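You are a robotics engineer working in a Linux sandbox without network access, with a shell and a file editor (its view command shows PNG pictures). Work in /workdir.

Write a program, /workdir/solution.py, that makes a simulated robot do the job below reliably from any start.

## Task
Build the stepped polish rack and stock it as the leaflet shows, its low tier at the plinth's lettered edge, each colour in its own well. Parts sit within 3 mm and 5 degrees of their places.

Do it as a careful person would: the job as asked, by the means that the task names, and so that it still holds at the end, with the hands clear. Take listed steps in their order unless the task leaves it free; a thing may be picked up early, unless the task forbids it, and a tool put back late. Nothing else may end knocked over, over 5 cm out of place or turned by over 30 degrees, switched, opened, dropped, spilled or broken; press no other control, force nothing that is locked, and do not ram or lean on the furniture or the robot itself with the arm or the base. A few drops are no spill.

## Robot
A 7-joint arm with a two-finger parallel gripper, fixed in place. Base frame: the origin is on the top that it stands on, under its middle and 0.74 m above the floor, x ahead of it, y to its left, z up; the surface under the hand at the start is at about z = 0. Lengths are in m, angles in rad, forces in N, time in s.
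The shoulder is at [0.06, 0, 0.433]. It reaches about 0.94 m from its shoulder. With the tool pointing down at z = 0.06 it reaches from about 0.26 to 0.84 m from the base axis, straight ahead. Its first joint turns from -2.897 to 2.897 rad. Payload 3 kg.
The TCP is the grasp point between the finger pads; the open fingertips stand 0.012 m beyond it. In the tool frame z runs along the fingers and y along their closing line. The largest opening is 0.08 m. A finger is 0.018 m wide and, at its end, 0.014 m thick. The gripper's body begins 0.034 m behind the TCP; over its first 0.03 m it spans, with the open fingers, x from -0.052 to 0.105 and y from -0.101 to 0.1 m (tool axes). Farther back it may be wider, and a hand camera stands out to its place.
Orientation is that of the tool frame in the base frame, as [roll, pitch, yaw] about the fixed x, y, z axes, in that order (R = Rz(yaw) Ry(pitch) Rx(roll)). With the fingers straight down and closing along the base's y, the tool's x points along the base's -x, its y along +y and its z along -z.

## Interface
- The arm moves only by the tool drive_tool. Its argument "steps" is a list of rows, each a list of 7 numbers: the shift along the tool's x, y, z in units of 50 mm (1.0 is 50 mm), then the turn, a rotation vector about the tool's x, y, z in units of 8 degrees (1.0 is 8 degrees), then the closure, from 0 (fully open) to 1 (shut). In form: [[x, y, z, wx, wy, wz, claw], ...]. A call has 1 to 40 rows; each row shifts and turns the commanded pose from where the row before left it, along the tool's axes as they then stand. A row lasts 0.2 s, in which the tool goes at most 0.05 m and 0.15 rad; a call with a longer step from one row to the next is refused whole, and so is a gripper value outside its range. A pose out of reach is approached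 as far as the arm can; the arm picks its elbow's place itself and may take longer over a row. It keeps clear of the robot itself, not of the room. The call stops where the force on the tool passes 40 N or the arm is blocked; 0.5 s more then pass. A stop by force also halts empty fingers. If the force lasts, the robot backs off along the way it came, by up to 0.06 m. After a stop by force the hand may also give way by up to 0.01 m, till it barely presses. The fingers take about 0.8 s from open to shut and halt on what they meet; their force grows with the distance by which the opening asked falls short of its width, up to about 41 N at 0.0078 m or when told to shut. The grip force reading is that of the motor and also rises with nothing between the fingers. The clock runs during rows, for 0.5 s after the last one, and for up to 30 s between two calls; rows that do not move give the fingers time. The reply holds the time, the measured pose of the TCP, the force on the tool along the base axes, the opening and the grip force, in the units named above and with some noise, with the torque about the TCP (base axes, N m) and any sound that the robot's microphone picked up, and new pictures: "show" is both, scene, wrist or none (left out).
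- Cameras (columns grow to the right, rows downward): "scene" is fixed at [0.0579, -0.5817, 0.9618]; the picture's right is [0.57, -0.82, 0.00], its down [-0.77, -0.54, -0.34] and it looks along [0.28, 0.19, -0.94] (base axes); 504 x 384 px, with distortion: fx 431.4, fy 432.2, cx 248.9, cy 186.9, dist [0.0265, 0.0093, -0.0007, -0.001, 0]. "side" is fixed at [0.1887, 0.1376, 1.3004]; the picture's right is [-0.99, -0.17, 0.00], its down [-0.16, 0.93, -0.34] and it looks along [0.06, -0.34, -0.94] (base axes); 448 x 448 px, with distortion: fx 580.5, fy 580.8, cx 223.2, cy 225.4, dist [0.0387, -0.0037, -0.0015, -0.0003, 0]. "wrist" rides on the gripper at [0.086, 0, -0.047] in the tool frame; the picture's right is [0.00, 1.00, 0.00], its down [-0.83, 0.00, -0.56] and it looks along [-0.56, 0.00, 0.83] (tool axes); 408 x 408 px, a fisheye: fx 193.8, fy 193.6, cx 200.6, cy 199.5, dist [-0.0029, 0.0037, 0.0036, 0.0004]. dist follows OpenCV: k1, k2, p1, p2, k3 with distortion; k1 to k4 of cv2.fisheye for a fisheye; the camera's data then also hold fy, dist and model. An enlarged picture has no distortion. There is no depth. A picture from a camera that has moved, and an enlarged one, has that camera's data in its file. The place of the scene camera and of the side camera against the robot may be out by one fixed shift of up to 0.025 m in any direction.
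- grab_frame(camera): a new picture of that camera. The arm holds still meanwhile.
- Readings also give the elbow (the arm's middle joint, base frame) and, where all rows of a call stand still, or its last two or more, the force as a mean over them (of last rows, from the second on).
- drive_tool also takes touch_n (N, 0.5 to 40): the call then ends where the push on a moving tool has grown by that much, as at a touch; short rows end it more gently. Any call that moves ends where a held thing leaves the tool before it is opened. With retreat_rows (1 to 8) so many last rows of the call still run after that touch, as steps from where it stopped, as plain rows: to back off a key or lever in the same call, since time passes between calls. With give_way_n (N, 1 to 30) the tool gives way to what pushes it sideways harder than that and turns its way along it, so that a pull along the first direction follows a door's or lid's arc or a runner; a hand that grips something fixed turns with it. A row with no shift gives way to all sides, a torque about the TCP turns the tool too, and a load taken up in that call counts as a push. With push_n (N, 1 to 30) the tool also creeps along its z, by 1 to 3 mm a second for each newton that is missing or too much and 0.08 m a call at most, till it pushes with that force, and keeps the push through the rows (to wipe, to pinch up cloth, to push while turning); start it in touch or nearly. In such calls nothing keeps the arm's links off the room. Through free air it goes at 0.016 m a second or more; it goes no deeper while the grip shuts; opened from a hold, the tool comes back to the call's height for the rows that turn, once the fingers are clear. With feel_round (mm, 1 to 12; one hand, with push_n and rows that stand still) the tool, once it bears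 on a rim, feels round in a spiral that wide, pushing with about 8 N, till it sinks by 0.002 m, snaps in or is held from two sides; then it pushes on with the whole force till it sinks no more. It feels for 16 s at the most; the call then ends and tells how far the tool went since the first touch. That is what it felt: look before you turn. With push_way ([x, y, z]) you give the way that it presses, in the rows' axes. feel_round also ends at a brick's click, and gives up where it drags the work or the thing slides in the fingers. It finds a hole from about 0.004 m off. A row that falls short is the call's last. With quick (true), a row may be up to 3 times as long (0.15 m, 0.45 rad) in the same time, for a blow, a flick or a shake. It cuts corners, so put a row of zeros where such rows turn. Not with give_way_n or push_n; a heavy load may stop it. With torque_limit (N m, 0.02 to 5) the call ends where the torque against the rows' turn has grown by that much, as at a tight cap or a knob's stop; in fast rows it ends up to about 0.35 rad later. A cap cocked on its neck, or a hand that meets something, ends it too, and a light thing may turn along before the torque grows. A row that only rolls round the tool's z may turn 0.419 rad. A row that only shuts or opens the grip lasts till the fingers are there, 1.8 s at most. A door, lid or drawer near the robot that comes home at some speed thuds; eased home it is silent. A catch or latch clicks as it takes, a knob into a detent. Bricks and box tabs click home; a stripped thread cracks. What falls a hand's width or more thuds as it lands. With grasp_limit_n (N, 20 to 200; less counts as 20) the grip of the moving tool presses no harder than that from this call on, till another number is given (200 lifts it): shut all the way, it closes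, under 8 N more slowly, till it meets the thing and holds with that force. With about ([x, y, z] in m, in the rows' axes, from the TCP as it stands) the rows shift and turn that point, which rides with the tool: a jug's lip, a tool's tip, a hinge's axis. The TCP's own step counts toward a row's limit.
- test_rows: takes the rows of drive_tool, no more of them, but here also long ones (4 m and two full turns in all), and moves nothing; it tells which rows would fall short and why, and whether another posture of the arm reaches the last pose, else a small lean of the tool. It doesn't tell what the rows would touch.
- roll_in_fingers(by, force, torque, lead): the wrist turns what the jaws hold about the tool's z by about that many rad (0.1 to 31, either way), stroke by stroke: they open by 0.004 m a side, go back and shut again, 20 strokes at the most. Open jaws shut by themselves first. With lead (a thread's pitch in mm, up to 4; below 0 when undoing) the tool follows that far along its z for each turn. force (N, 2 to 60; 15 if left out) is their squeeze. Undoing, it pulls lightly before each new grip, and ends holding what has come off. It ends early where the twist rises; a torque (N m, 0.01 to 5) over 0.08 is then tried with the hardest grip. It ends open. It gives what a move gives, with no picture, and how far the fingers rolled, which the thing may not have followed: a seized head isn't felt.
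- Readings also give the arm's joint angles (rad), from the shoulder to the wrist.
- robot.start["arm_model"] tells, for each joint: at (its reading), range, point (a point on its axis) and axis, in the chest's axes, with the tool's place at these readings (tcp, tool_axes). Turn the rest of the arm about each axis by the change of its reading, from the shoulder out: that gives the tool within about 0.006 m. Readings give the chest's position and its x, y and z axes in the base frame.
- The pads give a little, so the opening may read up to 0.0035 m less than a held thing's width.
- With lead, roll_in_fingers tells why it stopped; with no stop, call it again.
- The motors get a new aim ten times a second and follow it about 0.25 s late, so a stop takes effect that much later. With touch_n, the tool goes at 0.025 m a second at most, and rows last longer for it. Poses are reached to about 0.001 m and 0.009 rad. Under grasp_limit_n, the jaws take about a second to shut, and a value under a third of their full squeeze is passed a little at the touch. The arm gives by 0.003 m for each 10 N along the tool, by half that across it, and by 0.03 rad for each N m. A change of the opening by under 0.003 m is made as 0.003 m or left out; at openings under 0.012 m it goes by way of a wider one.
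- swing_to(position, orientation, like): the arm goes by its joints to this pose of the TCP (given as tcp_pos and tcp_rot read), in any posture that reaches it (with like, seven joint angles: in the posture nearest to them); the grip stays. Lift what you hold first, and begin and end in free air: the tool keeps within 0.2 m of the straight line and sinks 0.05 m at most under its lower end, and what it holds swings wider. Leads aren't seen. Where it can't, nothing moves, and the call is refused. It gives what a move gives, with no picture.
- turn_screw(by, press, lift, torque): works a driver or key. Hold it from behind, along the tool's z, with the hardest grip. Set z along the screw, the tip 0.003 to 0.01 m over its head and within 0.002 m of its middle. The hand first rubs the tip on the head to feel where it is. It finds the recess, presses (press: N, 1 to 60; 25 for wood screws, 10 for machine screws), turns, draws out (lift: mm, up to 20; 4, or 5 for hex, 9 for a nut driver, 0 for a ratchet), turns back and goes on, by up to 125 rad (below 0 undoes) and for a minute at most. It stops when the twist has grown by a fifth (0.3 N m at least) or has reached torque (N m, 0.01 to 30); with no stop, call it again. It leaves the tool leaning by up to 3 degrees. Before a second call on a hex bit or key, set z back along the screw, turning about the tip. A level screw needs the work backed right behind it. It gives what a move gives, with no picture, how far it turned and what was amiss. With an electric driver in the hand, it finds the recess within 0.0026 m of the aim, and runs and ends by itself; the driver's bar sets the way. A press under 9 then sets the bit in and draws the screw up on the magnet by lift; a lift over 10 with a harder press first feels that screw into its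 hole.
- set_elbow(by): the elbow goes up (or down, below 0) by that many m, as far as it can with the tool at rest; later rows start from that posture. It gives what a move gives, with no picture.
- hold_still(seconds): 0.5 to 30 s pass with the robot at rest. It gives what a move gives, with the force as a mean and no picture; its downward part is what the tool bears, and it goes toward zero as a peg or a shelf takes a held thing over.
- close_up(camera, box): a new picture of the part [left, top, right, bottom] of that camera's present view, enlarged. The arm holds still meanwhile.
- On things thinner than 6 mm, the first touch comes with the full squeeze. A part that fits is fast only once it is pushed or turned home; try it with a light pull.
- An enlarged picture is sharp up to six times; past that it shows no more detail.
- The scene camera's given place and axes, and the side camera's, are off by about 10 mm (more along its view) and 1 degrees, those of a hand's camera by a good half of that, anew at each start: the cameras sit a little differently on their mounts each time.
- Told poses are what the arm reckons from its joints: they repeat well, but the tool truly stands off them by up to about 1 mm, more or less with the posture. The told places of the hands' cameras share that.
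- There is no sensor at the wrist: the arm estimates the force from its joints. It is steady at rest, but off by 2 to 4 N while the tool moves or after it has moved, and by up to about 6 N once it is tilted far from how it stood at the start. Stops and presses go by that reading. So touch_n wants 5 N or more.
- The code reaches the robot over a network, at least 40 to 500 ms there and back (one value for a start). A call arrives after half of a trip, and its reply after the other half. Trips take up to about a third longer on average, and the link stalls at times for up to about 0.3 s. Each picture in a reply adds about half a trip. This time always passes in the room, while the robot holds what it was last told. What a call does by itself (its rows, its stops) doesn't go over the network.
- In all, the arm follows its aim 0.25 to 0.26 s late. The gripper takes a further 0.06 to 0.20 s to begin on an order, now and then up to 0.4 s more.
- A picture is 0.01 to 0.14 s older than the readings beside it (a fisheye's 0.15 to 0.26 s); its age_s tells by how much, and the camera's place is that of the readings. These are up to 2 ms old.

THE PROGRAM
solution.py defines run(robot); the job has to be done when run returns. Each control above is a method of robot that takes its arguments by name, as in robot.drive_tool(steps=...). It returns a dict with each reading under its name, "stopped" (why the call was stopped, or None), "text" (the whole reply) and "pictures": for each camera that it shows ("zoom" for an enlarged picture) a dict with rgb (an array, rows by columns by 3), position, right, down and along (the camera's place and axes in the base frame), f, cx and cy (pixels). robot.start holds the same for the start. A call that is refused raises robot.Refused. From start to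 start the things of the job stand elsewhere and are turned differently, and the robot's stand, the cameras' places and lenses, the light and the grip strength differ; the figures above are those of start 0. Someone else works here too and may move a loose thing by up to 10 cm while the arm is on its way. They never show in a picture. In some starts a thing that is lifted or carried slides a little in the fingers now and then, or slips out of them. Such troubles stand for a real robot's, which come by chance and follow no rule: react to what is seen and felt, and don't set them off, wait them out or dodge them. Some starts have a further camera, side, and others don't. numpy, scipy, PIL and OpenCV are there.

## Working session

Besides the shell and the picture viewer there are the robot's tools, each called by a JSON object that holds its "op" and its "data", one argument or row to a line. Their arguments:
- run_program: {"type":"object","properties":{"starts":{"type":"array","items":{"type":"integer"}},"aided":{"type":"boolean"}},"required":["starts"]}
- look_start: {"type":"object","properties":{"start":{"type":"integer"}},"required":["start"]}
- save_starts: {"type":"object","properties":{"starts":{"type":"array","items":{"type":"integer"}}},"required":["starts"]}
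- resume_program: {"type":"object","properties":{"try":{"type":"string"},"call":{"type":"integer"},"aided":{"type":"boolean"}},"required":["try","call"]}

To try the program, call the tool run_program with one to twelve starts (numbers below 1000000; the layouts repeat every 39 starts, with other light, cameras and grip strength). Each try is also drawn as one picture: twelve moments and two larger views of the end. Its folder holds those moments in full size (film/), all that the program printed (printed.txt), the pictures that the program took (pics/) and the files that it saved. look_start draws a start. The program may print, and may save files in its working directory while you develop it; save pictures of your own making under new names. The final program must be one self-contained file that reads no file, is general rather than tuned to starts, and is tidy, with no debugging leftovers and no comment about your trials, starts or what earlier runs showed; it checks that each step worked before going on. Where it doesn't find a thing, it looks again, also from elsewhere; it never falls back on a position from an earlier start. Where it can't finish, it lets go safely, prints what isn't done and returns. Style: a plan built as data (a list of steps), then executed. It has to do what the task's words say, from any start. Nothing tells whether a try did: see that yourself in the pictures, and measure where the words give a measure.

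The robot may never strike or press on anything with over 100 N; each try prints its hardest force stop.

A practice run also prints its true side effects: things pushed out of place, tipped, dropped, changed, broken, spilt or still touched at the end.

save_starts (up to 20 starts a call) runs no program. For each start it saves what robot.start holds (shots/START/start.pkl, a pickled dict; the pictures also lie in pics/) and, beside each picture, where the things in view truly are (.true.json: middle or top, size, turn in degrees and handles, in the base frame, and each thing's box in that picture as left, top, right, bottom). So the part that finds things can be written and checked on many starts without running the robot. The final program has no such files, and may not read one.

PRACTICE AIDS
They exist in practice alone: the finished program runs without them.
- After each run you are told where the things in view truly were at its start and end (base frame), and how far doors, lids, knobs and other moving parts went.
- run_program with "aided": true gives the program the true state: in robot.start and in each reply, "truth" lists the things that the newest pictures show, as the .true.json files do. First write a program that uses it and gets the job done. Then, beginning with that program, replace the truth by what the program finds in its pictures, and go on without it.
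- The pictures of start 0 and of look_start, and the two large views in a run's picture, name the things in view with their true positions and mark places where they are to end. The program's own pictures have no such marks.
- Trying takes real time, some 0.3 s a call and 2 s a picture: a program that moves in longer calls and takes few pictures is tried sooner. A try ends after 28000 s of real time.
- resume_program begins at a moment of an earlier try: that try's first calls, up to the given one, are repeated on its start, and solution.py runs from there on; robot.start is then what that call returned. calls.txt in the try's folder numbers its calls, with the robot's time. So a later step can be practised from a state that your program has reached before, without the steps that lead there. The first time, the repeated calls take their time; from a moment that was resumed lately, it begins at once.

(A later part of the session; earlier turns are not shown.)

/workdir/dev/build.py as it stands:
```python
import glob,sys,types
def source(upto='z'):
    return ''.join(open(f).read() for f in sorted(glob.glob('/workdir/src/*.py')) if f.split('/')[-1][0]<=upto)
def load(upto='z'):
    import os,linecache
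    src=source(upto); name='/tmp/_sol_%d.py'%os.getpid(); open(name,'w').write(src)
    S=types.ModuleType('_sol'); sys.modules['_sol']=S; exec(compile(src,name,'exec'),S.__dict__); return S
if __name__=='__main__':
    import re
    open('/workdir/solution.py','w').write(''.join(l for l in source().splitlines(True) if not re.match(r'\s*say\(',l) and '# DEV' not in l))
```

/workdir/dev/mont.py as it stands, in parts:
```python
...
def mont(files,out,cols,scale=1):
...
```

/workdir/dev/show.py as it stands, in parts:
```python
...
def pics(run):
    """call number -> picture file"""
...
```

View /workdir/view/a.png

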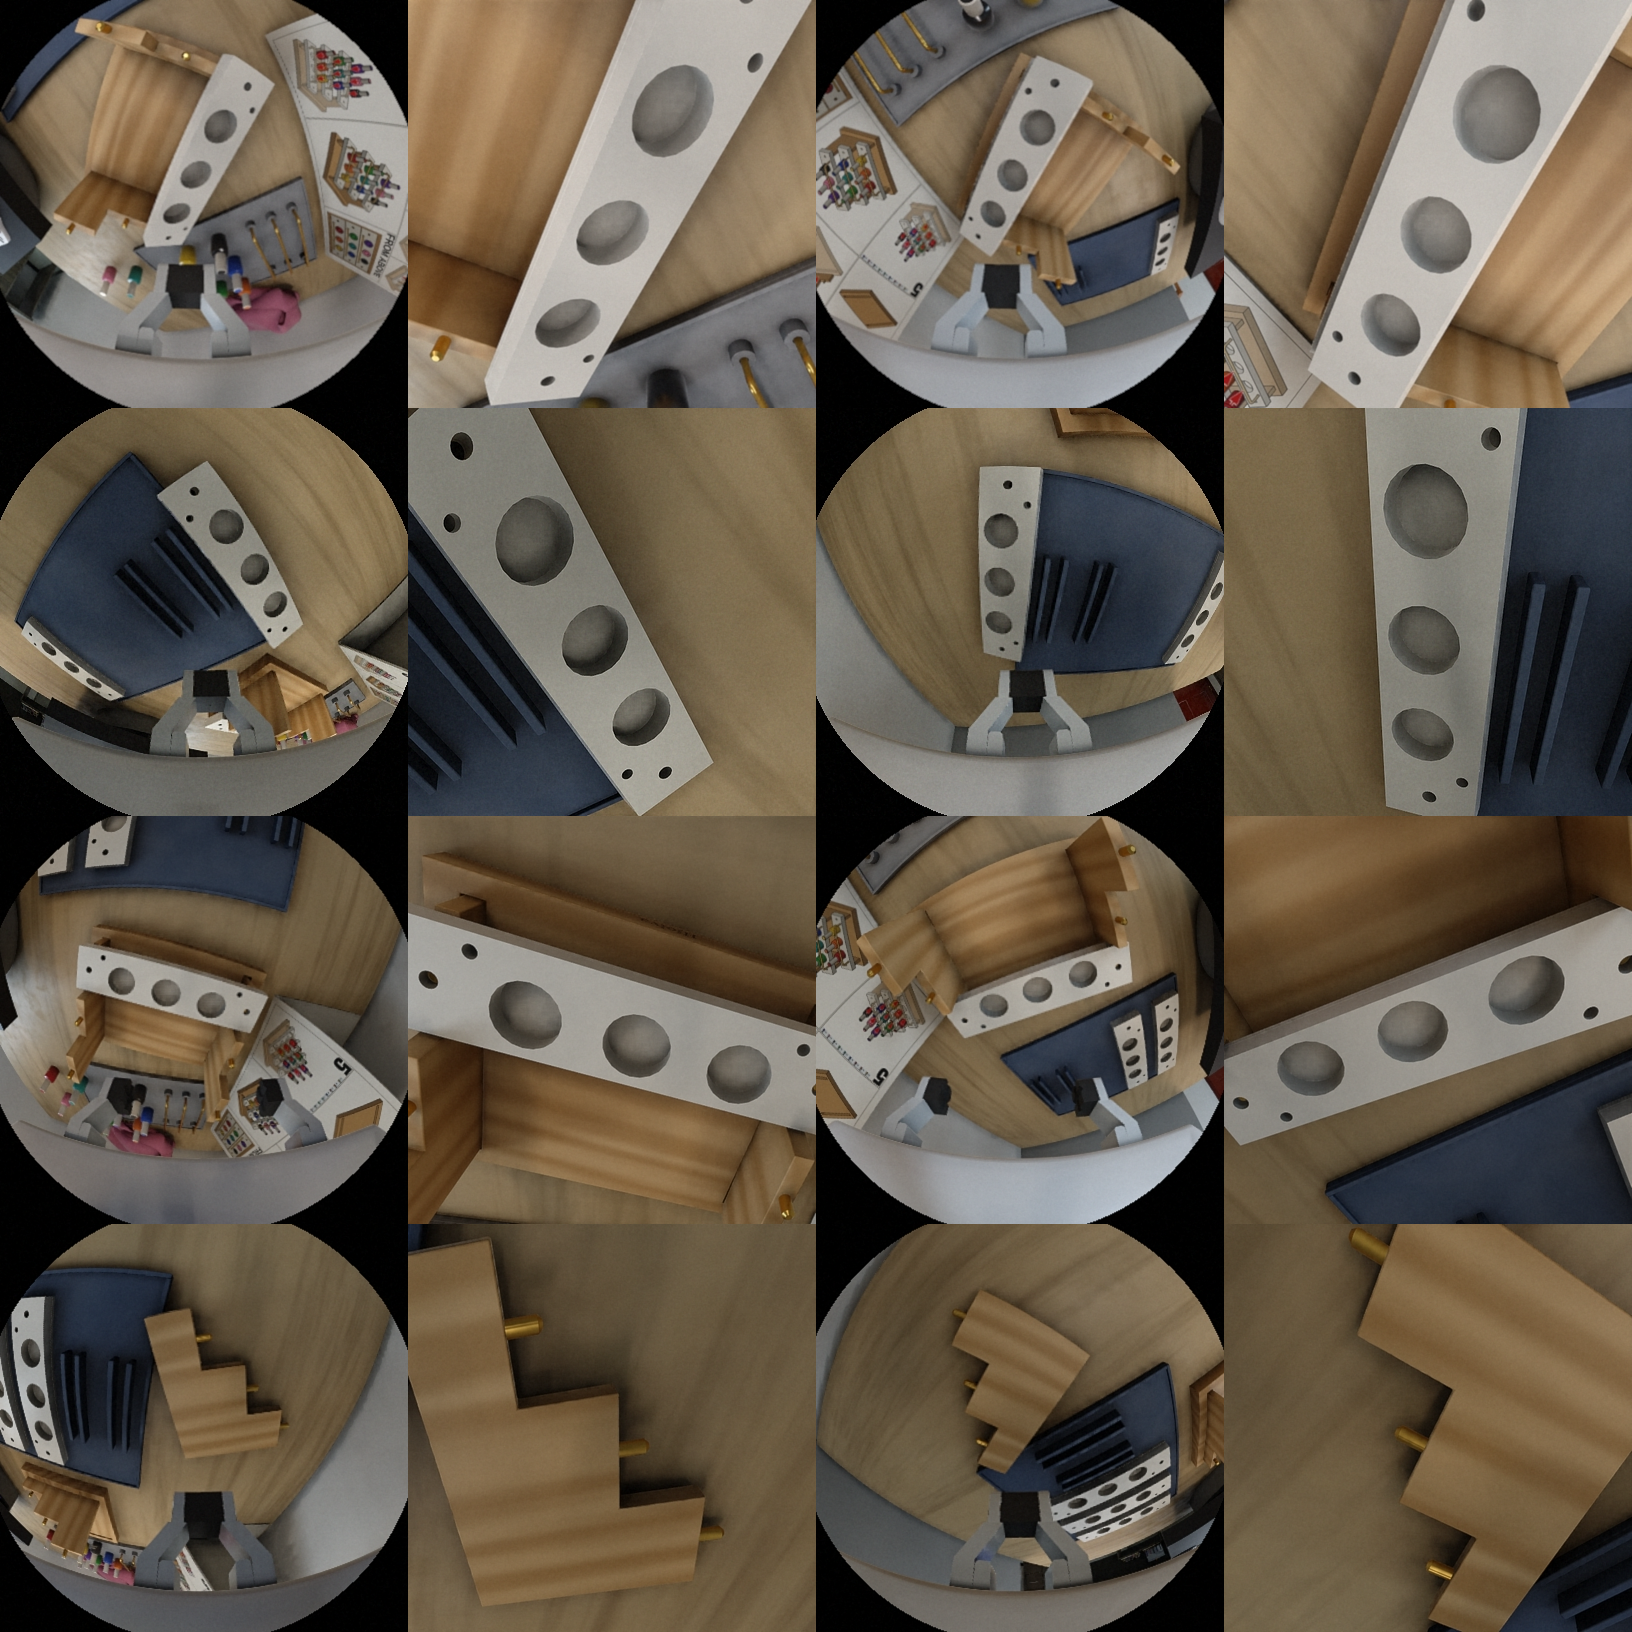

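```bash
cd /workdir; sed -n 1,103p src/c_vision.py; sed -n 141,262p src/c_vision.py
```

```text
# ---------------------------------------------------------------- pictures

MOUNT = shift(0.0858, 0, -0.0474) @ np.array(
    [[0, -0.8271, -0.5620, 0], [1, 0, 0, 0], [0, -0.5620, 0.8271, 0], [0, 0, 0, 1]])


def hand_outline(opening):
    """Boxes in the tool's axes that hide things from the hand camera."""
    boxes = [box((-0.04, 0.0185), (-0.11, 0.11), (-0.1, -0.034))]
    for sign in (1, -1):
        inner = opening / 2 - 0.002
        boxes.append(box((-0.011, 0.011), (sign * inner, sign * (inner + 0.018)), (-0.012, 0.014)))
        boxes.append(box((-0.012, 0.012), (sign * (inner + 0.002), sign * (inner + 0.024)), (-0.022, -0.006)))
        boxes.append(box((-0.013, 0.013), (sign * (inner + 0.002), sign * (inner + 0.03)), (-0.05, -0.016)))
    return boxes


def hidden(points, eye, boxes, slack=0.0):
    """Which points lie behind any of the boxes, as seen from eye."""
    if not len(boxes) or not len(points):
        return np.zeros(len(points), bool)
    boxes = np.array(boxes)
    way = points - eye
    way = np.where(np.abs(way) < 1e-9, 1e-9, way)[:, None]
    low, high = (boxes[:, 0] + slack - eye) / way, (boxes[:, 1] - slack - eye) / way
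    enter, leave = np.minimum(low, high).max(2), np.maximum(low, high).min(2)
    return ((enter < leave) & (enter < 1) & (leave > 0)).any(1)


class View:
    """One picture of the hand camera; mount is the shared correction of that camera's told pose."""

    def __init__(self, picture, opening, mount):
        axes = np.array([picture["right"], picture["down"], picture["along"]], float).T
        left, _, right = np.linalg.svd(axes)
        self.told = shift(*picture["position"])
        self.told[:3, :3] = left @ right
        self.tool = self.told @ inverse(MOUNT)
        self.mount = mount
        self.sag = np.eye(4)
        self.rgb = np.asarray(picture["rgb"])
        self.image = self.rgb.astype(np.float32)
        self.size = np.array(self.rgb.shape[1::-1])
        self.focal = np.array([picture["f"], picture.get("fy", picture["f"])], float)
        self.centre = np.array([picture["cx"], picture["cy"]], float) - 0.5
        self.bend = np.array(picture["dist"], float) if picture.get("model") == "fisheye" else None
        self.screens = [(self.tool, hand_outline(opening), 0.0)]

    @property
    def pose(self):
        return self.told @ self.sag @ self.mount.pose

    def _spread(self, angle):
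        return 1 + np.polyval(np.r_[self.bend[::-1], 0], angle ** 2)

    def pixels(self, points):
        local = carry(inverse(self.pose), points)
        if self.bend is None:
            flat = local[..., :2] / np.maximum(local[..., 2:], 1e-6)
        else:
            across = np.linalg.norm(local[..., :2], axis=-1, keepdims=True) + 1e-12
            angle = np.arctan2(across, local[..., 2:])
            flat = local[..., :2] / across * angle * self._spread(np.minimum(angle, 1.3))
        return flat * self.focal + self.centre

    def rays(self, pixels):
        """Unit directions in the camera's axes."""
        flat = (np.asarray(pixels, float) - self.centre) / self.focal
        if self.bend is None:
            return unit(np.concatenate([flat, np.ones_like(flat[..., :1])], -1))
        spread = np.linalg.norm(flat, axis=-1, keepdims=True) + 1e-12
        angle = spread
        for _ in range(5):
            angle = spread / self._spread(angle)
        return np.concatenate([flat / spread * np.sin(angle), np.cos(angle)], -1)

    def framed(self, pixels, border=3):
        inside = ((pixels > border) & (pixels < self.size - 1 - border)).all(-1)
        if self.bend is not None:
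            inside &= np.linalg.norm(pixels - self.centre, axis=-1) < 0.515 * self.size[0] - border
        return inside

    def sees(self, points, bodies=()):
        """Which points are in the picture and hidden neither by the hand nor by the bodies."""
        seen = self.framed(self.pixels(points))
        eye = self.pose[:3, 3]
        for pose, boxes, slack in self.screens + [(b.pose, b.shape.screens, 0.5 * MM) for b in bodies]:
            back = inverse(pose)
            seen[seen] = ~hidden(carry(back, points[seen]), carry(back, eye), boxes, slack)
        return seen

    def colours(self, pixels):
        flat = pixels.reshape(-1, 2).astype(np.float32)
        padded = np.resize(flat, (-(-len(flat) // 512), 512, 2))
        found = cv2.remap(self.image, padded, None, cv2.INTER_LINEAR, borderMode=cv2.BORDER_REPLICATE)
        return found.reshape(-1, 3)[:len(flat)].reshape(*pixels.shape[:-1], 3)


# ---------------------------------------------------------------- fitting edges

@dataclass(eq=False)
def trace(view, body, scene, reach):
    """Looks for the body's edges within reach (m) of where they should be in the view."""
    eye = view.pose[:3, 3]
    points, tangents, bright, weight, tinted = body.shape.edges(carry(inverse(body.pose), eye))
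    points, tangents, bright = carry(body.pose, points), tangents @ body.pose[:3, :3].T, bright @ body.pose[:3, :3].T
    sight = unit(points - eye)
    keep = view.sees(points, scene) & (np.abs(dot(sight, tangents)) < 0.985) & (weight > 0)
    if keep.sum() < 3:
        return None
    points, tangents, bright, weight, tinted, sight = (a[keep] for a in (points, tangents, bright, weight, tinted, sight))
    at = view.pixels(points)
    along = unit(view.pixels(points + 0.1 * MM * tangents) - at)
    across = along[:, ::-1] * (1, -1)
    scale = np.abs(dot(view.pixels(points + 0.1 * MM * unit(np.cross(sight, tangents))) - at, across)) / (0.1 * MM)
    polarity = np.sign(dot(view.pixels(points + 0.1 * MM * bright) - at, across))
    window = np.clip(reach * scale, 1.5, 30)
    steps = np.arange(-math.ceil(window.max()) - 4, math.ceil(window.max()) + 4.1, 0.5)
    spots = at[:, None] + steps[:, None] * across[:, None]
    stride = np.clip(0.5 * MM * scale, 0.6, 2.5)[:, None, None] * along[:, None]
    profile = sum(view.colours(spots + k * stride) for k in (-1, 0, 1)) / 3
    slope = 2 * ndimage.gaussian_filter1d(profile, 1.8, axis=1, order=1, mode="nearest")
    middle = np.abs(steps) <= 3
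    slope /= profile[:, middle].mean((1, 2))[:, None, None] + 15
    tint = np.linalg.norm(slope - slope.mean(2, keepdims=True), axis=2)
    light = slope.mean(2) * polarity[:, None]
    strength = np.where(polarity[:, None] != 0, light, np.hypot(slope.mean(2), 1.5 * tint))
    strength = np.where(tinted[:, None], np.hypot(0.25 * slope.mean(2), 2 * tint), strength)
    peaks = (strength >= np.roll(strength, 1, 1)) & (strength > np.roll(strength, -1, 1))
    peaks &= (np.abs(steps) <= window[:, None]) & view.framed(spots, 1)
    merit = peaks * np.maximum(strength, 0) ** 0.7 * np.exp(-0.7 * (steps / window[:, None]) ** 2)
    rows, best = np.arange(len(points)), np.clip(merit.argmax(1), 1, len(steps) - 2)
    before, top, after = (strength[rows, best + k] for k in (-1, 0, 1))
    found = steps[best] + 0.25 * (before - after) / np.minimum(before - 2 * top + after, -1e-9)
    clear = np.clip((top - 0.012) / 0.05, 0, 1) * (merit.max(1) > 0)
    found = np.where(clear > 0, found, 0.0)
    planes = unit(np.cross(view.rays(at + found[:, None] * across) @ view.pose[:3, :3].T, tangents))
    return dict(points=points, planes=planes, miss=dot(planes, points - eye), scale=scale,
                weight=weight, clear=clear, at=at, found=at + found[:, None] * across, keep=keep)


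def _lever(edges, frame):
    """How the misses change as the points make a small motion in the axes of frame."""
    moment = np.cross(edges["points"] - frame[:3, 3], edges["planes"])
    return np.c_[edges["planes"] @ frame[:3, :3], moment @ frame[:3, :3]]


def fit(freedoms, views, scene=(), reaches=(4, 2.5, 1.5, 1, 0.7), mount=None):
    """Moves the bodies till their edges lie on those in the views; with mount, calibrates the camera too."""
    moving = [b for f in freedoms for b in f.bodies]
    scene = moving + [b for b in scene if b not in moving]
    stations = []
    if mount is not None:
        for view in views:
            if not any(gap(view.told, group[0].told)[0] < MM for group in stations):
                stations.append([v for v in views if gap(view.told, v.told)[0] < MM])
    size = 6 * (len(freedoms) + (len(stations) + 1 if mount is not None else 0))
    for reach in np.array(reaches) * MM:
        traced = [(i, b, v, trace(v, b, scene, reach)) for i, f in enumerate(freedoms) for b in f.bodies for v in views]
        traced = [t for t in traced if t[3] is not None]
        if not traced:
            break
        levers = []
        for i, _, view, edges in traced:
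            lever = np.zeros((len(edges["miss"]), size))
            lever[:, 6 * i:6 * i + 6] = _lever(edges, freedoms[i].frame)
            if mount is not None:
                k = len(freedoms) + next(k for k, group in enumerate(stations) if view in group)
                lever[:, 6 * k:6 * k + 6] = lever[:, -6:] = -_lever(edges, view.pose)
            levers.append(lever)
        lever = np.vstack(levers)
        miss, scale, weight, clear = (np.concatenate([t[3][key] for t in traced]) for key in ("miss", "scale", "weight", "clear"))
        noise = np.hypot(0.3 / scale, 0.06 * MM)
        spread, moved = [f.spread for f in freedoms], [f.moved for f in freedoms]
        if mount is not None:
            spread += [STATION_SPREAD] * len(stations) + [MOUNT_SPREAD]
            moved += [offset(np.eye(4), group[0].sag) for group in stations] + [offset(np.eye(4), mount.pose)]
        stiffness, moved = np.concatenate(spread) ** -2.0, np.concatenate(moved)
        step = np.zeros(size)
        for tolerance in (0.7, 0.45, 0.3, 0.2, 0.2):
            width = np.maximum(tolerance * reach, 1.5 * noise)
            trust = 0.15 * weight * clear / noise ** 2 / (1 + ((miss + lever @ step) / width) ** 2) ** 2
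            weighted = lever.T * trust
            step = -np.linalg.solve(weighted @ lever + np.diag(stiffness), weighted @ miss + stiffness * moved)
        steps = step.reshape(-1, 6)
        for freedom, six in zip(freedoms, steps):
            motion = freedom.frame @ nudge(six) @ np.linalg.inv(freedom.frame)
            freedom.frame, freedom.moved = motion @ freedom.frame, freedom.moved + six
            for body in freedom.bodies:
                body.pose = motion @ body.pose
        if mount is not None:
            mount.pose = mount.pose @ nudge(steps[-1])
            for group, six in zip(stations, steps[len(freedoms):]):
                for view in group:
                    view.sag = view.sag @ nudge(six)
    for body in moving:
        judge(body, views, scene)


def judge(body, views, scene):
    """Notes on the body how many edge samples should show, and the share of them that do."""
    hits = total = 0.0
    for view in views:
        edges = trace(view, body, scene, 1.5 * MM)
        if edges is not None:
            close = np.abs(edges["miss"]) < np.maximum(0.5 * MM, 0.7 / edges["scale"])
            hits += np.sum(edges["weight"] * close * (edges["clear"] > 0.15))
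            total += np.sum(edges["weight"])
    body.support, body.evidence = hits / (total + 3), total


def spread(shifts, turns):
    """Six deviations from shifts in mm and turns in degrees."""
    return np.r_[np.broadcast_to(shifts, 3) * MM, np.broadcast_to(turns, 3) * DEG]


STATION_SPREAD = spread(0.4, 0.06)
MOUNT_SPREAD = spread((5, 5, 9), 0.6)


def wide(views):
    """The whole pictures among the views."""
    return [view for view in views if view.bend is not None]
```

```bash
cd /workdir; cat > dev/t46.py <<'E'
from show import *
ims=[]
for a in sys.argv[1:]:
    run,n=a.split(':'); P=pics(run); ks=sorted(k for k in P if k>=int(n))[:3]
    ims+=[cv2.resize(cv2.imread(P[k]),(544,544),interpolation=cv2.INTER_CUBIC) for k in ks]
mont(ims,'/workdir/view/a.png',3,1)
E
rm -f view/a.png; OMP_NUM_THREADS=1 python3 dev/t46.py 020_start45:59 020_start24:515 020_start9:215
```

```text
(no output)
```

View /workdir/view/a.png

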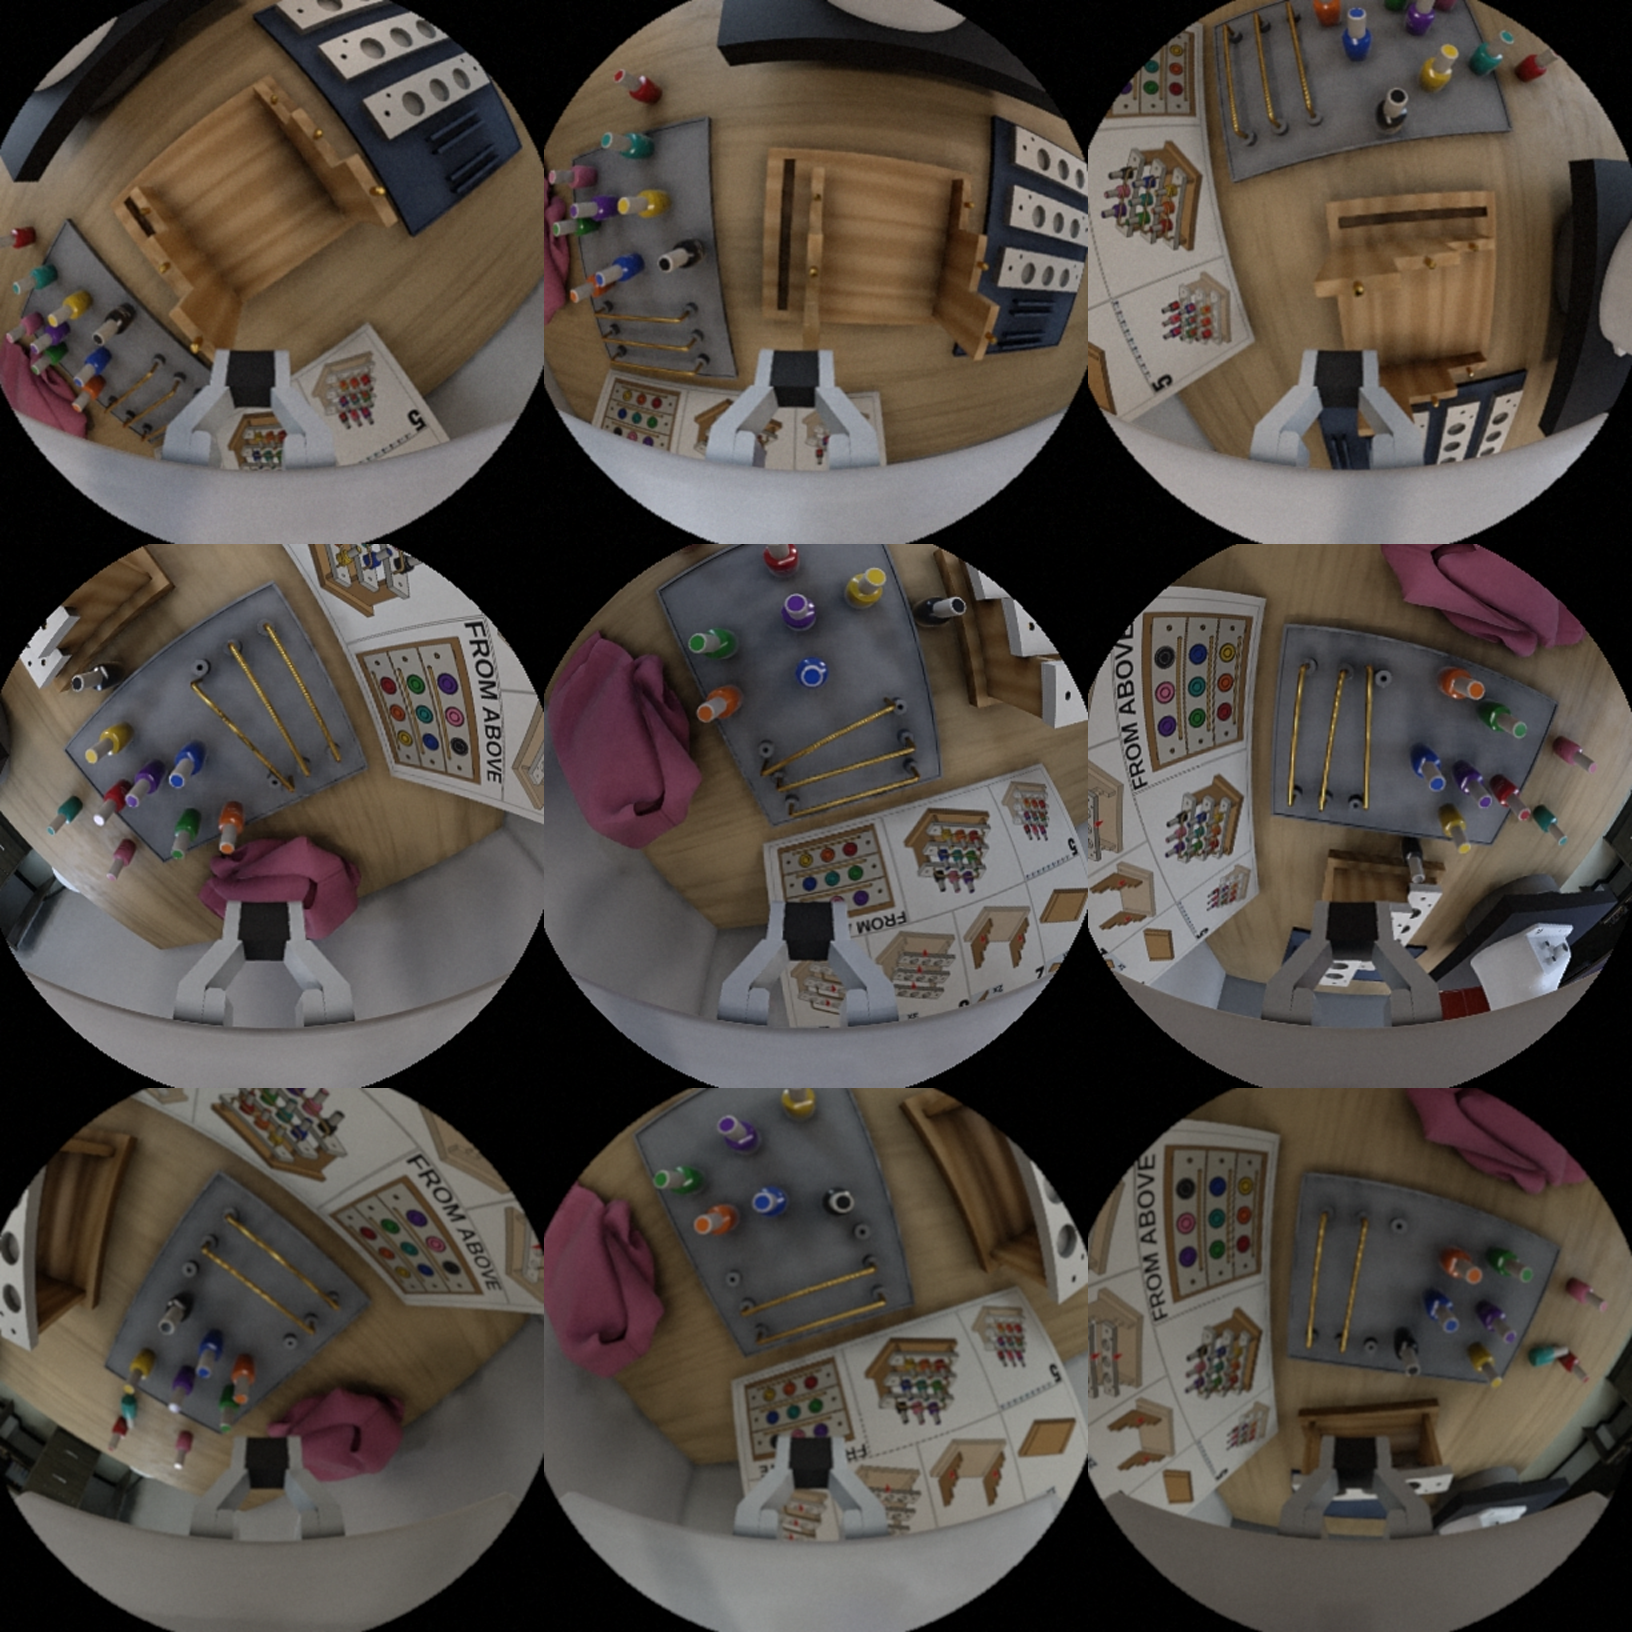

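```bash
cd /workdir; cat src/d_finding.py | sed -n 1,136p; cat dev/ed.py dev/lab.py dev/t11.py
```

```text
# ---------------------------------------------------------------- finding things

# Tones by hue and its leeway (degrees), range of saturation, and range of log brightness against a tier's white.
TONES = {"red": (31, 11, (0.5, 9), (-9, 9)), "orange": (55, 8, (0.58, 9), (-9, 9)), "yellow": (83, 9, (0.46, 9), (-9, 9)),
         "green": (157, 22, (0.25, 9), (-9, 9)), "teal": (-154, 18, (0.28, 9), (-9, 9)), "blue": (-108, 15, (0.47, 9), (-9, 9)),
         "purple": (-59, 18, (0.28, 9), (-9, 9)), "pink": (3, 18, (0.17, 0.5), (-0.85, 9)), "black": (0, 999, (-9, 0.25), (-9, -1.2)),
         "wood": (68, 14, (0.22, 9), (-9, 9)), "brass": (75, 14, (0.2, 9), (-0.9, 9)), "white": (0, 999, (-9, 0.17), (-0.6, 9))}
CELL = 2.5 * MM
THIRDS = np.full((1, 3), 1 / 3)


def tone_of(rgb, name):
    """How well colours, with white at one, match a tone: from 0 to 1."""
    def within(value, limits, softness):
        return np.clip(0.5 + np.minimum(value - limits[0], limits[1] - value) / softness, 0, 1)

    hue, leeway, saturation, brightness = TONES[name]
    red, green, blue = np.moveaxis(np.log(rgb + 0.03), -1, 0)
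    a, b = (red - green) / math.sqrt(2), (red + green - 2 * blue) / math.sqrt(6)
    return (within(wrap(np.arctan2(b, a) - hue * DEG) / DEG, (-leeway, leeway), 8) * within(np.hypot(a, b), saturation, 0.14)
            * within((red + green + blue) / 3, brightness, 0.35))


def glint(view):
    """Where a whole picture shows something narrow that is yellower than its surroundings, as brass is even on wood."""
    red, green, blue = np.moveaxis(np.log(cv2.GaussianBlur(view.image, (0, 0), 1.0) + 14), -1, 0)
    yellow = cv2.morphologyEx(green - blue - 0.3 * (red - green), cv2.MORPH_TOPHAT, cv2.getStructuringElement(cv2.MORPH_ELLIPSE, (13, 13)))
    return cv2.dilate(np.clip(yellow / 0.2 - 0.3, 0, 1), np.ones((3, 3)))


class Chart:
    """Views laid over one another on level planes, in a square of cells round a centre, with a margin to it.
    The edges of known bodies are left out."""

    def __init__(self, views, centre, reach, white, margin=0.14, known=()):
        self.views, self.white = views, np.float32(white)
        self.count, self.margin = int(2 * reach / CELL), int(margin / CELL)
        self.corner = np.asarray(centre[:2]) - reach
        self.layers, self.tones = {}, {}
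        self.masks, self.pictures = [], [np.dstack([view.rgb, np.uint8(255 * glint(view))]) for view in views]
        for view in views:
            pixels = np.stack(np.meshgrid(*(np.arange(1.5, side, 4) for side in view.size)), -1)
            clear = view.sees(carry(view.pose, view.rays(pixels.reshape(-1, 2)))).reshape(pixels.shape[:2])
            mask = cv2.resize(ndimage.binary_erosion(clear, border_value=1).astype(np.float32), tuple(view.size))
            for body in known:
                points = carry(body.pose, body.shape.edges(carry(inverse(body.pose), view.pose[:3, 3]))[0])
                for pixel in view.pixels(points[view.sees(points, known)]).round().astype(int).tolist():
                    cv2.circle(mask, pixel, 2, 0, -1)
            self.masks.append(mask)

    def layer(self, z):
        """The views' colours and shares at this height, and the mean maps of their edges."""
        if z not in self.layers:
            steps = np.arange(-self.margin, self.count + self.margin) * CELL
            points = np.stack(np.meshgrid(self.corner[0] + steps, self.corner[1] + steps, [z], indexing="ij"), -1)[:, :, 0]
            colours, shares, edges = [], [], 0
            for view, mask, picture in zip(self.views, self.masks, self.pictures):
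                pixels = view.pixels(points).astype(np.float32)
                sight = view.pose[:3, 3] - points
                sharpness = np.clip(view.focal[0] * CELL * sight[..., 2] / dot(sight, sight), 0, 1.5).astype(np.float32)
                shares.append(cv2.remap(mask, pixels, None, cv2.INTER_LINEAR) * sharpness ** 2)
                smooth = cv2.GaussianBlur(picture, (0, 0), max(0.3, 0.3 * view.focal[0] * CELL / max(sight[0, 0, 2], 0.05)))
                colours.append(cv2.remap(smooth, pixels, None, cv2.INTER_LINEAR))
                gx, gy = np.gradient(cv2.GaussianBlur(np.log(colours[-1][..., :3] / self.white + 0.1), (0, 0), 0.6), axis=(0, 1))
                lx, ly, xx, yy, xy = (cv2.transform(part, THIRDS) for part in (gx, gy, gx * gx, gy * gy, gx * gy))
                size, energy = np.sqrt(lx * lx + ly * ly + 0.1 ** 2), xx + yy + 0.05 ** 2
                edges = edges + shares[-1] * np.array([lx / size, ly / size, (xx - yy) / energy, 2 * xy / energy])
            total = sum(shares) + 0.1
            self.layers[z] = colours, [(share / total).astype(np.float16) for share in shares], edges / total
        return self.layers[z]

    def tone(self, z, name):
        if (z, name) not in self.tones:
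            colours, shares, _ = self.layer(z)
            matches = [c[..., 3] / np.float32(255) if name == "glint" else tone_of(c[..., :3] / self.white, name) for c in colours]
            self.tones[z, name] = sum(share * match for share, match in zip(shares, matches)).astype(np.float32)
        return self.tones[z, name]

    def sweep(self, shape, rest, colour, count):
        """The count likeliest poses of a shape that rests in this way, with their scores."""
        def height(point):
            return round((point[2] + TRAY_FLOOR / 2) / 0.004) * 0.004

        above = carry(inverse(rest), EZ * 10)
        points, tangents, bright, weight, _ = shape.edges(above)
        steepest = 0.1 if np.abs(rest[2, :3]).max() > 0.999 else 0.85
        keep = np.flatnonzero((np.abs(tangents @ rest[2, :3]) < steepest) & (weight > 0) & ~hidden(points, above, shape.screens, 0.5 * MM))
        keep = keep[::max(1, len(keep) // 50)]
        worth = (0.3 if shape is BOTTLE else 0.6 if shape.patches else 1.0) * weight[keep] / weight[keep].sum()
        points, spin_flat = carry(rest, points[keep]), rest[0, :3] + 1j * rest[1, :3]
        terms = []
        for point, along, lit, w in zip(points, tangents[keep] @ spin_flat, bright[keep] @ spin_flat, worth):
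            maps, across = self.layer(height(point))[2], 1j * along / abs(along)
            pair, phase, power = (maps[:2], across * np.sign((lit / across).real), 1) if lit else (maps[2:], across ** 2, 2)
            terms += [(point, pair[0], w * phase, power), (point, pair[1], -1j * w * phase, power)]
        for point, tone, w in shape.patches:
            point = carry(rest, point)
            terms.append((point, self.tone(height(np.maximum(point, 0)), colour if tone == "polish" else tone), w, 0))
        points, charts, phases, powers = zip(*terms)
        spots, phases, powers = np.array(points) @ (1, 1j, 0) / CELL, np.array(phases), np.array(powers)
        radius = np.linalg.norm(carry(rest, shape.corners)[:, :2], axis=1).max()
        yaws = [0.0] if radius < 0.02 else np.linspace(0, 2 * math.pi, int(2 * math.pi * radius / 0.006), endpoint=False)
        best, best_yaw = np.zeros((2, self.count, self.count), np.float32)
        for yaw in yaws:
            spun = np.round(spots * np.exp(1j * yaw)) + self.margin * (1 + 1j)
            cells = np.clip([spun.real, spun.imag], 0, 2 * self.margin).astype(int).T.tolist()
            score = np.zeros_like(best)
            for (i, j), chart, w in zip(cells, charts, (phases * np.exp(1j * yaw * powers)).real.tolist()):
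                cv2.scaleAdd(chart[i:i + self.count, j:j + self.count], w, score, score)
            best_yaw[score > best] = yaw
            best = np.maximum(best, score)
        peaks = np.argwhere((best == cv2.dilate(best, np.ones((13, 13)))) & (best > 0.1))
        peaks = sorted(map(tuple, peaks), key=lambda peak: -best[peak])[:count]
        return [(level(*(self.corner + np.array(peak) * CELL), 0, best_yaw[peak]) @ rest, float(best[peak])) for peak in peaks]


def upright(body, shifts, turns):
    """Lets a body move about the upright axes through its middle."""
    return Freedom([body], shift(*body.place), spread(shifts, turns))


def overlap(body, others):
    """Whether so much of a body lies within others that it cannot be a thing of its own."""
    points = carry(body.pose, body.shape.samples[::3, :3])
    balls = np.c_[points, np.full(len(points), 3 * MM)][:, None]
    return np.mean(Solids([(b.pose, b.shape.solids) for b in others]).gap_to_balls(balls) < 0) > 0.5


def colour_share(bottle, views, scene, white):
    """How much of what shows of a bottle's belly has its colour."""
    points = carry(bottle.pose, np.vstack([circle(0.0105, z, 12) for z in (0.012, 0.026)]))
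    screens = [b for b in scene if b is not bottle] + [Body(Shape("cap", BOTTLE.screens[1::2]), bottle.pose)]
    shown = np.vstack([view.colours(view.pixels(points))[view.sees(points, screens)] for view in views])
    return tone_of(shown / white, bottle.colour).sum() / (len(shown) + 1)
def sub(path,old,new,count=1):
    path='/workdir/src/'+path+'.py'; s=open(path).read()
    assert s.count(old)>=1,('missing',path,old[:60]); assert count!=1 or s.count(old)==1,('many',old[:60])
    open(path,'w').write(s.replace(old,new))
import sys; sys.path.insert(0,'/workdir/dev')
import build,os; build.load(os.environ.get('UPTO','z'))
from _sol import *; import _sol; _sol.say=print if os.environ.get("SAY") else (lambda *a:None)
from util import loadpic,glob,save,truth; from mont import mont
np.set_printoptions(precision=2,suppress=True,linewidth=200)
def views_of(run,mount,opening=.08):
    fs=[f for f in sorted(glob.glob(f'/workdir/runs/{run}/pics/*.png')) if '000_' not in f]
    return [View(loadpic(f),opening,mount) for f in fs]
def true_bodies(s):
    out=[]
    for t in truth(s):
        sh={'rack plinth':PLINTH,'stepped side':SIDE,'rack tier':TIER,'guard rail':RAIL,'gel polish':BOTTLE}[t['name']]
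        if t['tilt']>20: continue
        out.append(Body(sh,level(*t['centre'][:2],t['foot_top_z'][0],t['yaw']*DEG)))
    return out
def draw(v,bodies,scene,k=2):
    im=cv2.resize(v.rgb,None,fx=k,fy=k,interpolation=cv2.INTER_CUBIC)
    for b in bodies:
        e=trace(v,b,scene,1*MM)
        if e is None: continue
        for a,m,c,s in zip(e['at'],e['miss'],e['clear'],e['scale']):
            ok=c>0.15 and abs(m)<max(.0003,.5/s)
            cv2.circle(im,tuple(int(x) for x in ((a+.5)*k-.5)*16),14,(0,255,0) if ok else (255,0,255),-1,cv2.LINE_AA,4)
    return im[:,:,::-1]
from lab import *
import time
def bench_for(s):
    B=Bench(); T=true_bodies(s); pl=[b for b in T if b.shape is PLINTH][0]
    B.built['plinth']=pl; B.loose=[b for b in T if b is not pl]
    cols=iter("red orange yellow green teal blue purple pink black".split())
    for b in B.loose:
        if b.shape is BOTTLE: b.colour=next(cols)
    rot=s in (10,21,28,30)
    r=[b for b in T if b.shape is RAIL]; far=max(r,key=lambda b:b.place[0])
    B.loose.append(Body(LEAFLET,(level(.49,.21,.004,-45*DEG) if rot else level(.505,far.place[1]+.08,.004,-90*DEG))@LEAFLET.rests[0]))
    d=unit((pl.place-SHOULDER)*(1,1,0)); pl.pose=shift(*d*float(os.environ.get('PUSH',0))*MM)@pl.pose
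    B.ground+=[p for b in T for p in carry(b.pose,b.shape.corners)]
    return B
class Fake(Job):
    def __init__(j,B,verbose):
        j.bench=B; j.out=[]; j.verbose=verbose; j.moved=[]; j.grasp=None
        class A: pass
        j.arm=A(); j.arm.joints=np.array([-.3,-.3,0,2.68,0,.76,0]); j.arm.goal=forward(j.arm.joints)[0][0]; j.arm.opening=.08; j.arm.holding=None
    def go(j,pose,joints):
        room,so=j.bench.room(),j.solids()
        try: r=passage(room,so,j.arm.goal,j.arm.joints,pose,joints)
        except Hindrance: j.bench.balks.append(pose); j.out.append('HIND'); raise
        first=[q for p,q in rises(room,so,j.arm.goal,j.arm.joints) if gap(p,r[0])[0]<1e-6][0]; st=[first]+r[1]; c=room.gap_along(np.vstack([swept(a,b) for a,b in zip(st,st[1:])]),so)
        j.arm.goal,j.arm.joints=pose,joints
        return '%d%s'%(c*1000,'p'*(len(r[1])-1)),c
    def take(j,kind,tr):
        j.arm.opening=tr.grasp.opening; j.c1=j.go(along(tr.take.way,tr.take.pose@tr.grasp.pose)[-1],tr.take.joints); j.tr=tr
        j.bench.pick_up(tr.part); j.grasp=replace(tr.grasp); j.arm.opening=tr.grasp.width
    def put(j,leg,name):
        tr=j.tr; g=tr.grasp; c2=j.go(along(leg.way,leg.pose@g.pose)[-1],leg.joints)
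        hg=[j.bench.room().hand_gap(hand(g.opening),l.pose@g.pose)*1000 for l in (tr.take,leg)]
        if j.verbose or tr.cost>5 or min(hg)<2 or min(j.c1[1],c2[1])<.010 or name[0]=='R':
            j.out.append('%s:%.1f+%.1f+%.1f/w%d,%d°/%d,%d/%s,%s'%(name,g.cost,tr.take.cost,tr.put.cost,g.width*1000,round(math.degrees(math.acos(min(1,-g.pose[2,2])))),*hg,j.c1[0],c2[0]))
        p=j.bench.held; j.bench.held=None; p.pose=leg.pose; return p
    def set_down(j,kind,leg): p=j.put(leg,'R'); j.bench.loose.append(p); p.astray=leg.pose[2,2]<.9
    def insert(j,step,leg): j.bench.built[step.name]=j.put(leg,step.name[:3] if step.kind is not RAILS else 'r'+step.name[12])
def simulate(s,verbose=False,B=None,steps=PLAN):
    B=B or bench_for(s); t0=time.time(); j=Fake(B,verbose); j.search=lambda sort:None
    for step in steps:
        parts=[b for b in B.loose if (b.shape,b.colour)==step.sort]
        if not parts: continue
        try:
            for _ in range(6):
                try: j.attempt(step)
                except Hindrance: pass
                if step.name in B.built: break
            else: raise Trouble
        except Trouble:
            j.out.append(step.name+':FAIL'); p=B.held or parts[0]; B.held=None; p.pose=B.seat(step); B.loose=[b for b in B.loose if b is not p]; B.built[step.name]=p
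    print(s,'%.0fs'%(time.time()-t0),' '.join(j.out),flush=True)
if __name__=='__main__':
    for s in map(int,sys.argv[1:]): simulate(s,verbose=len(sys.argv)<3)
```

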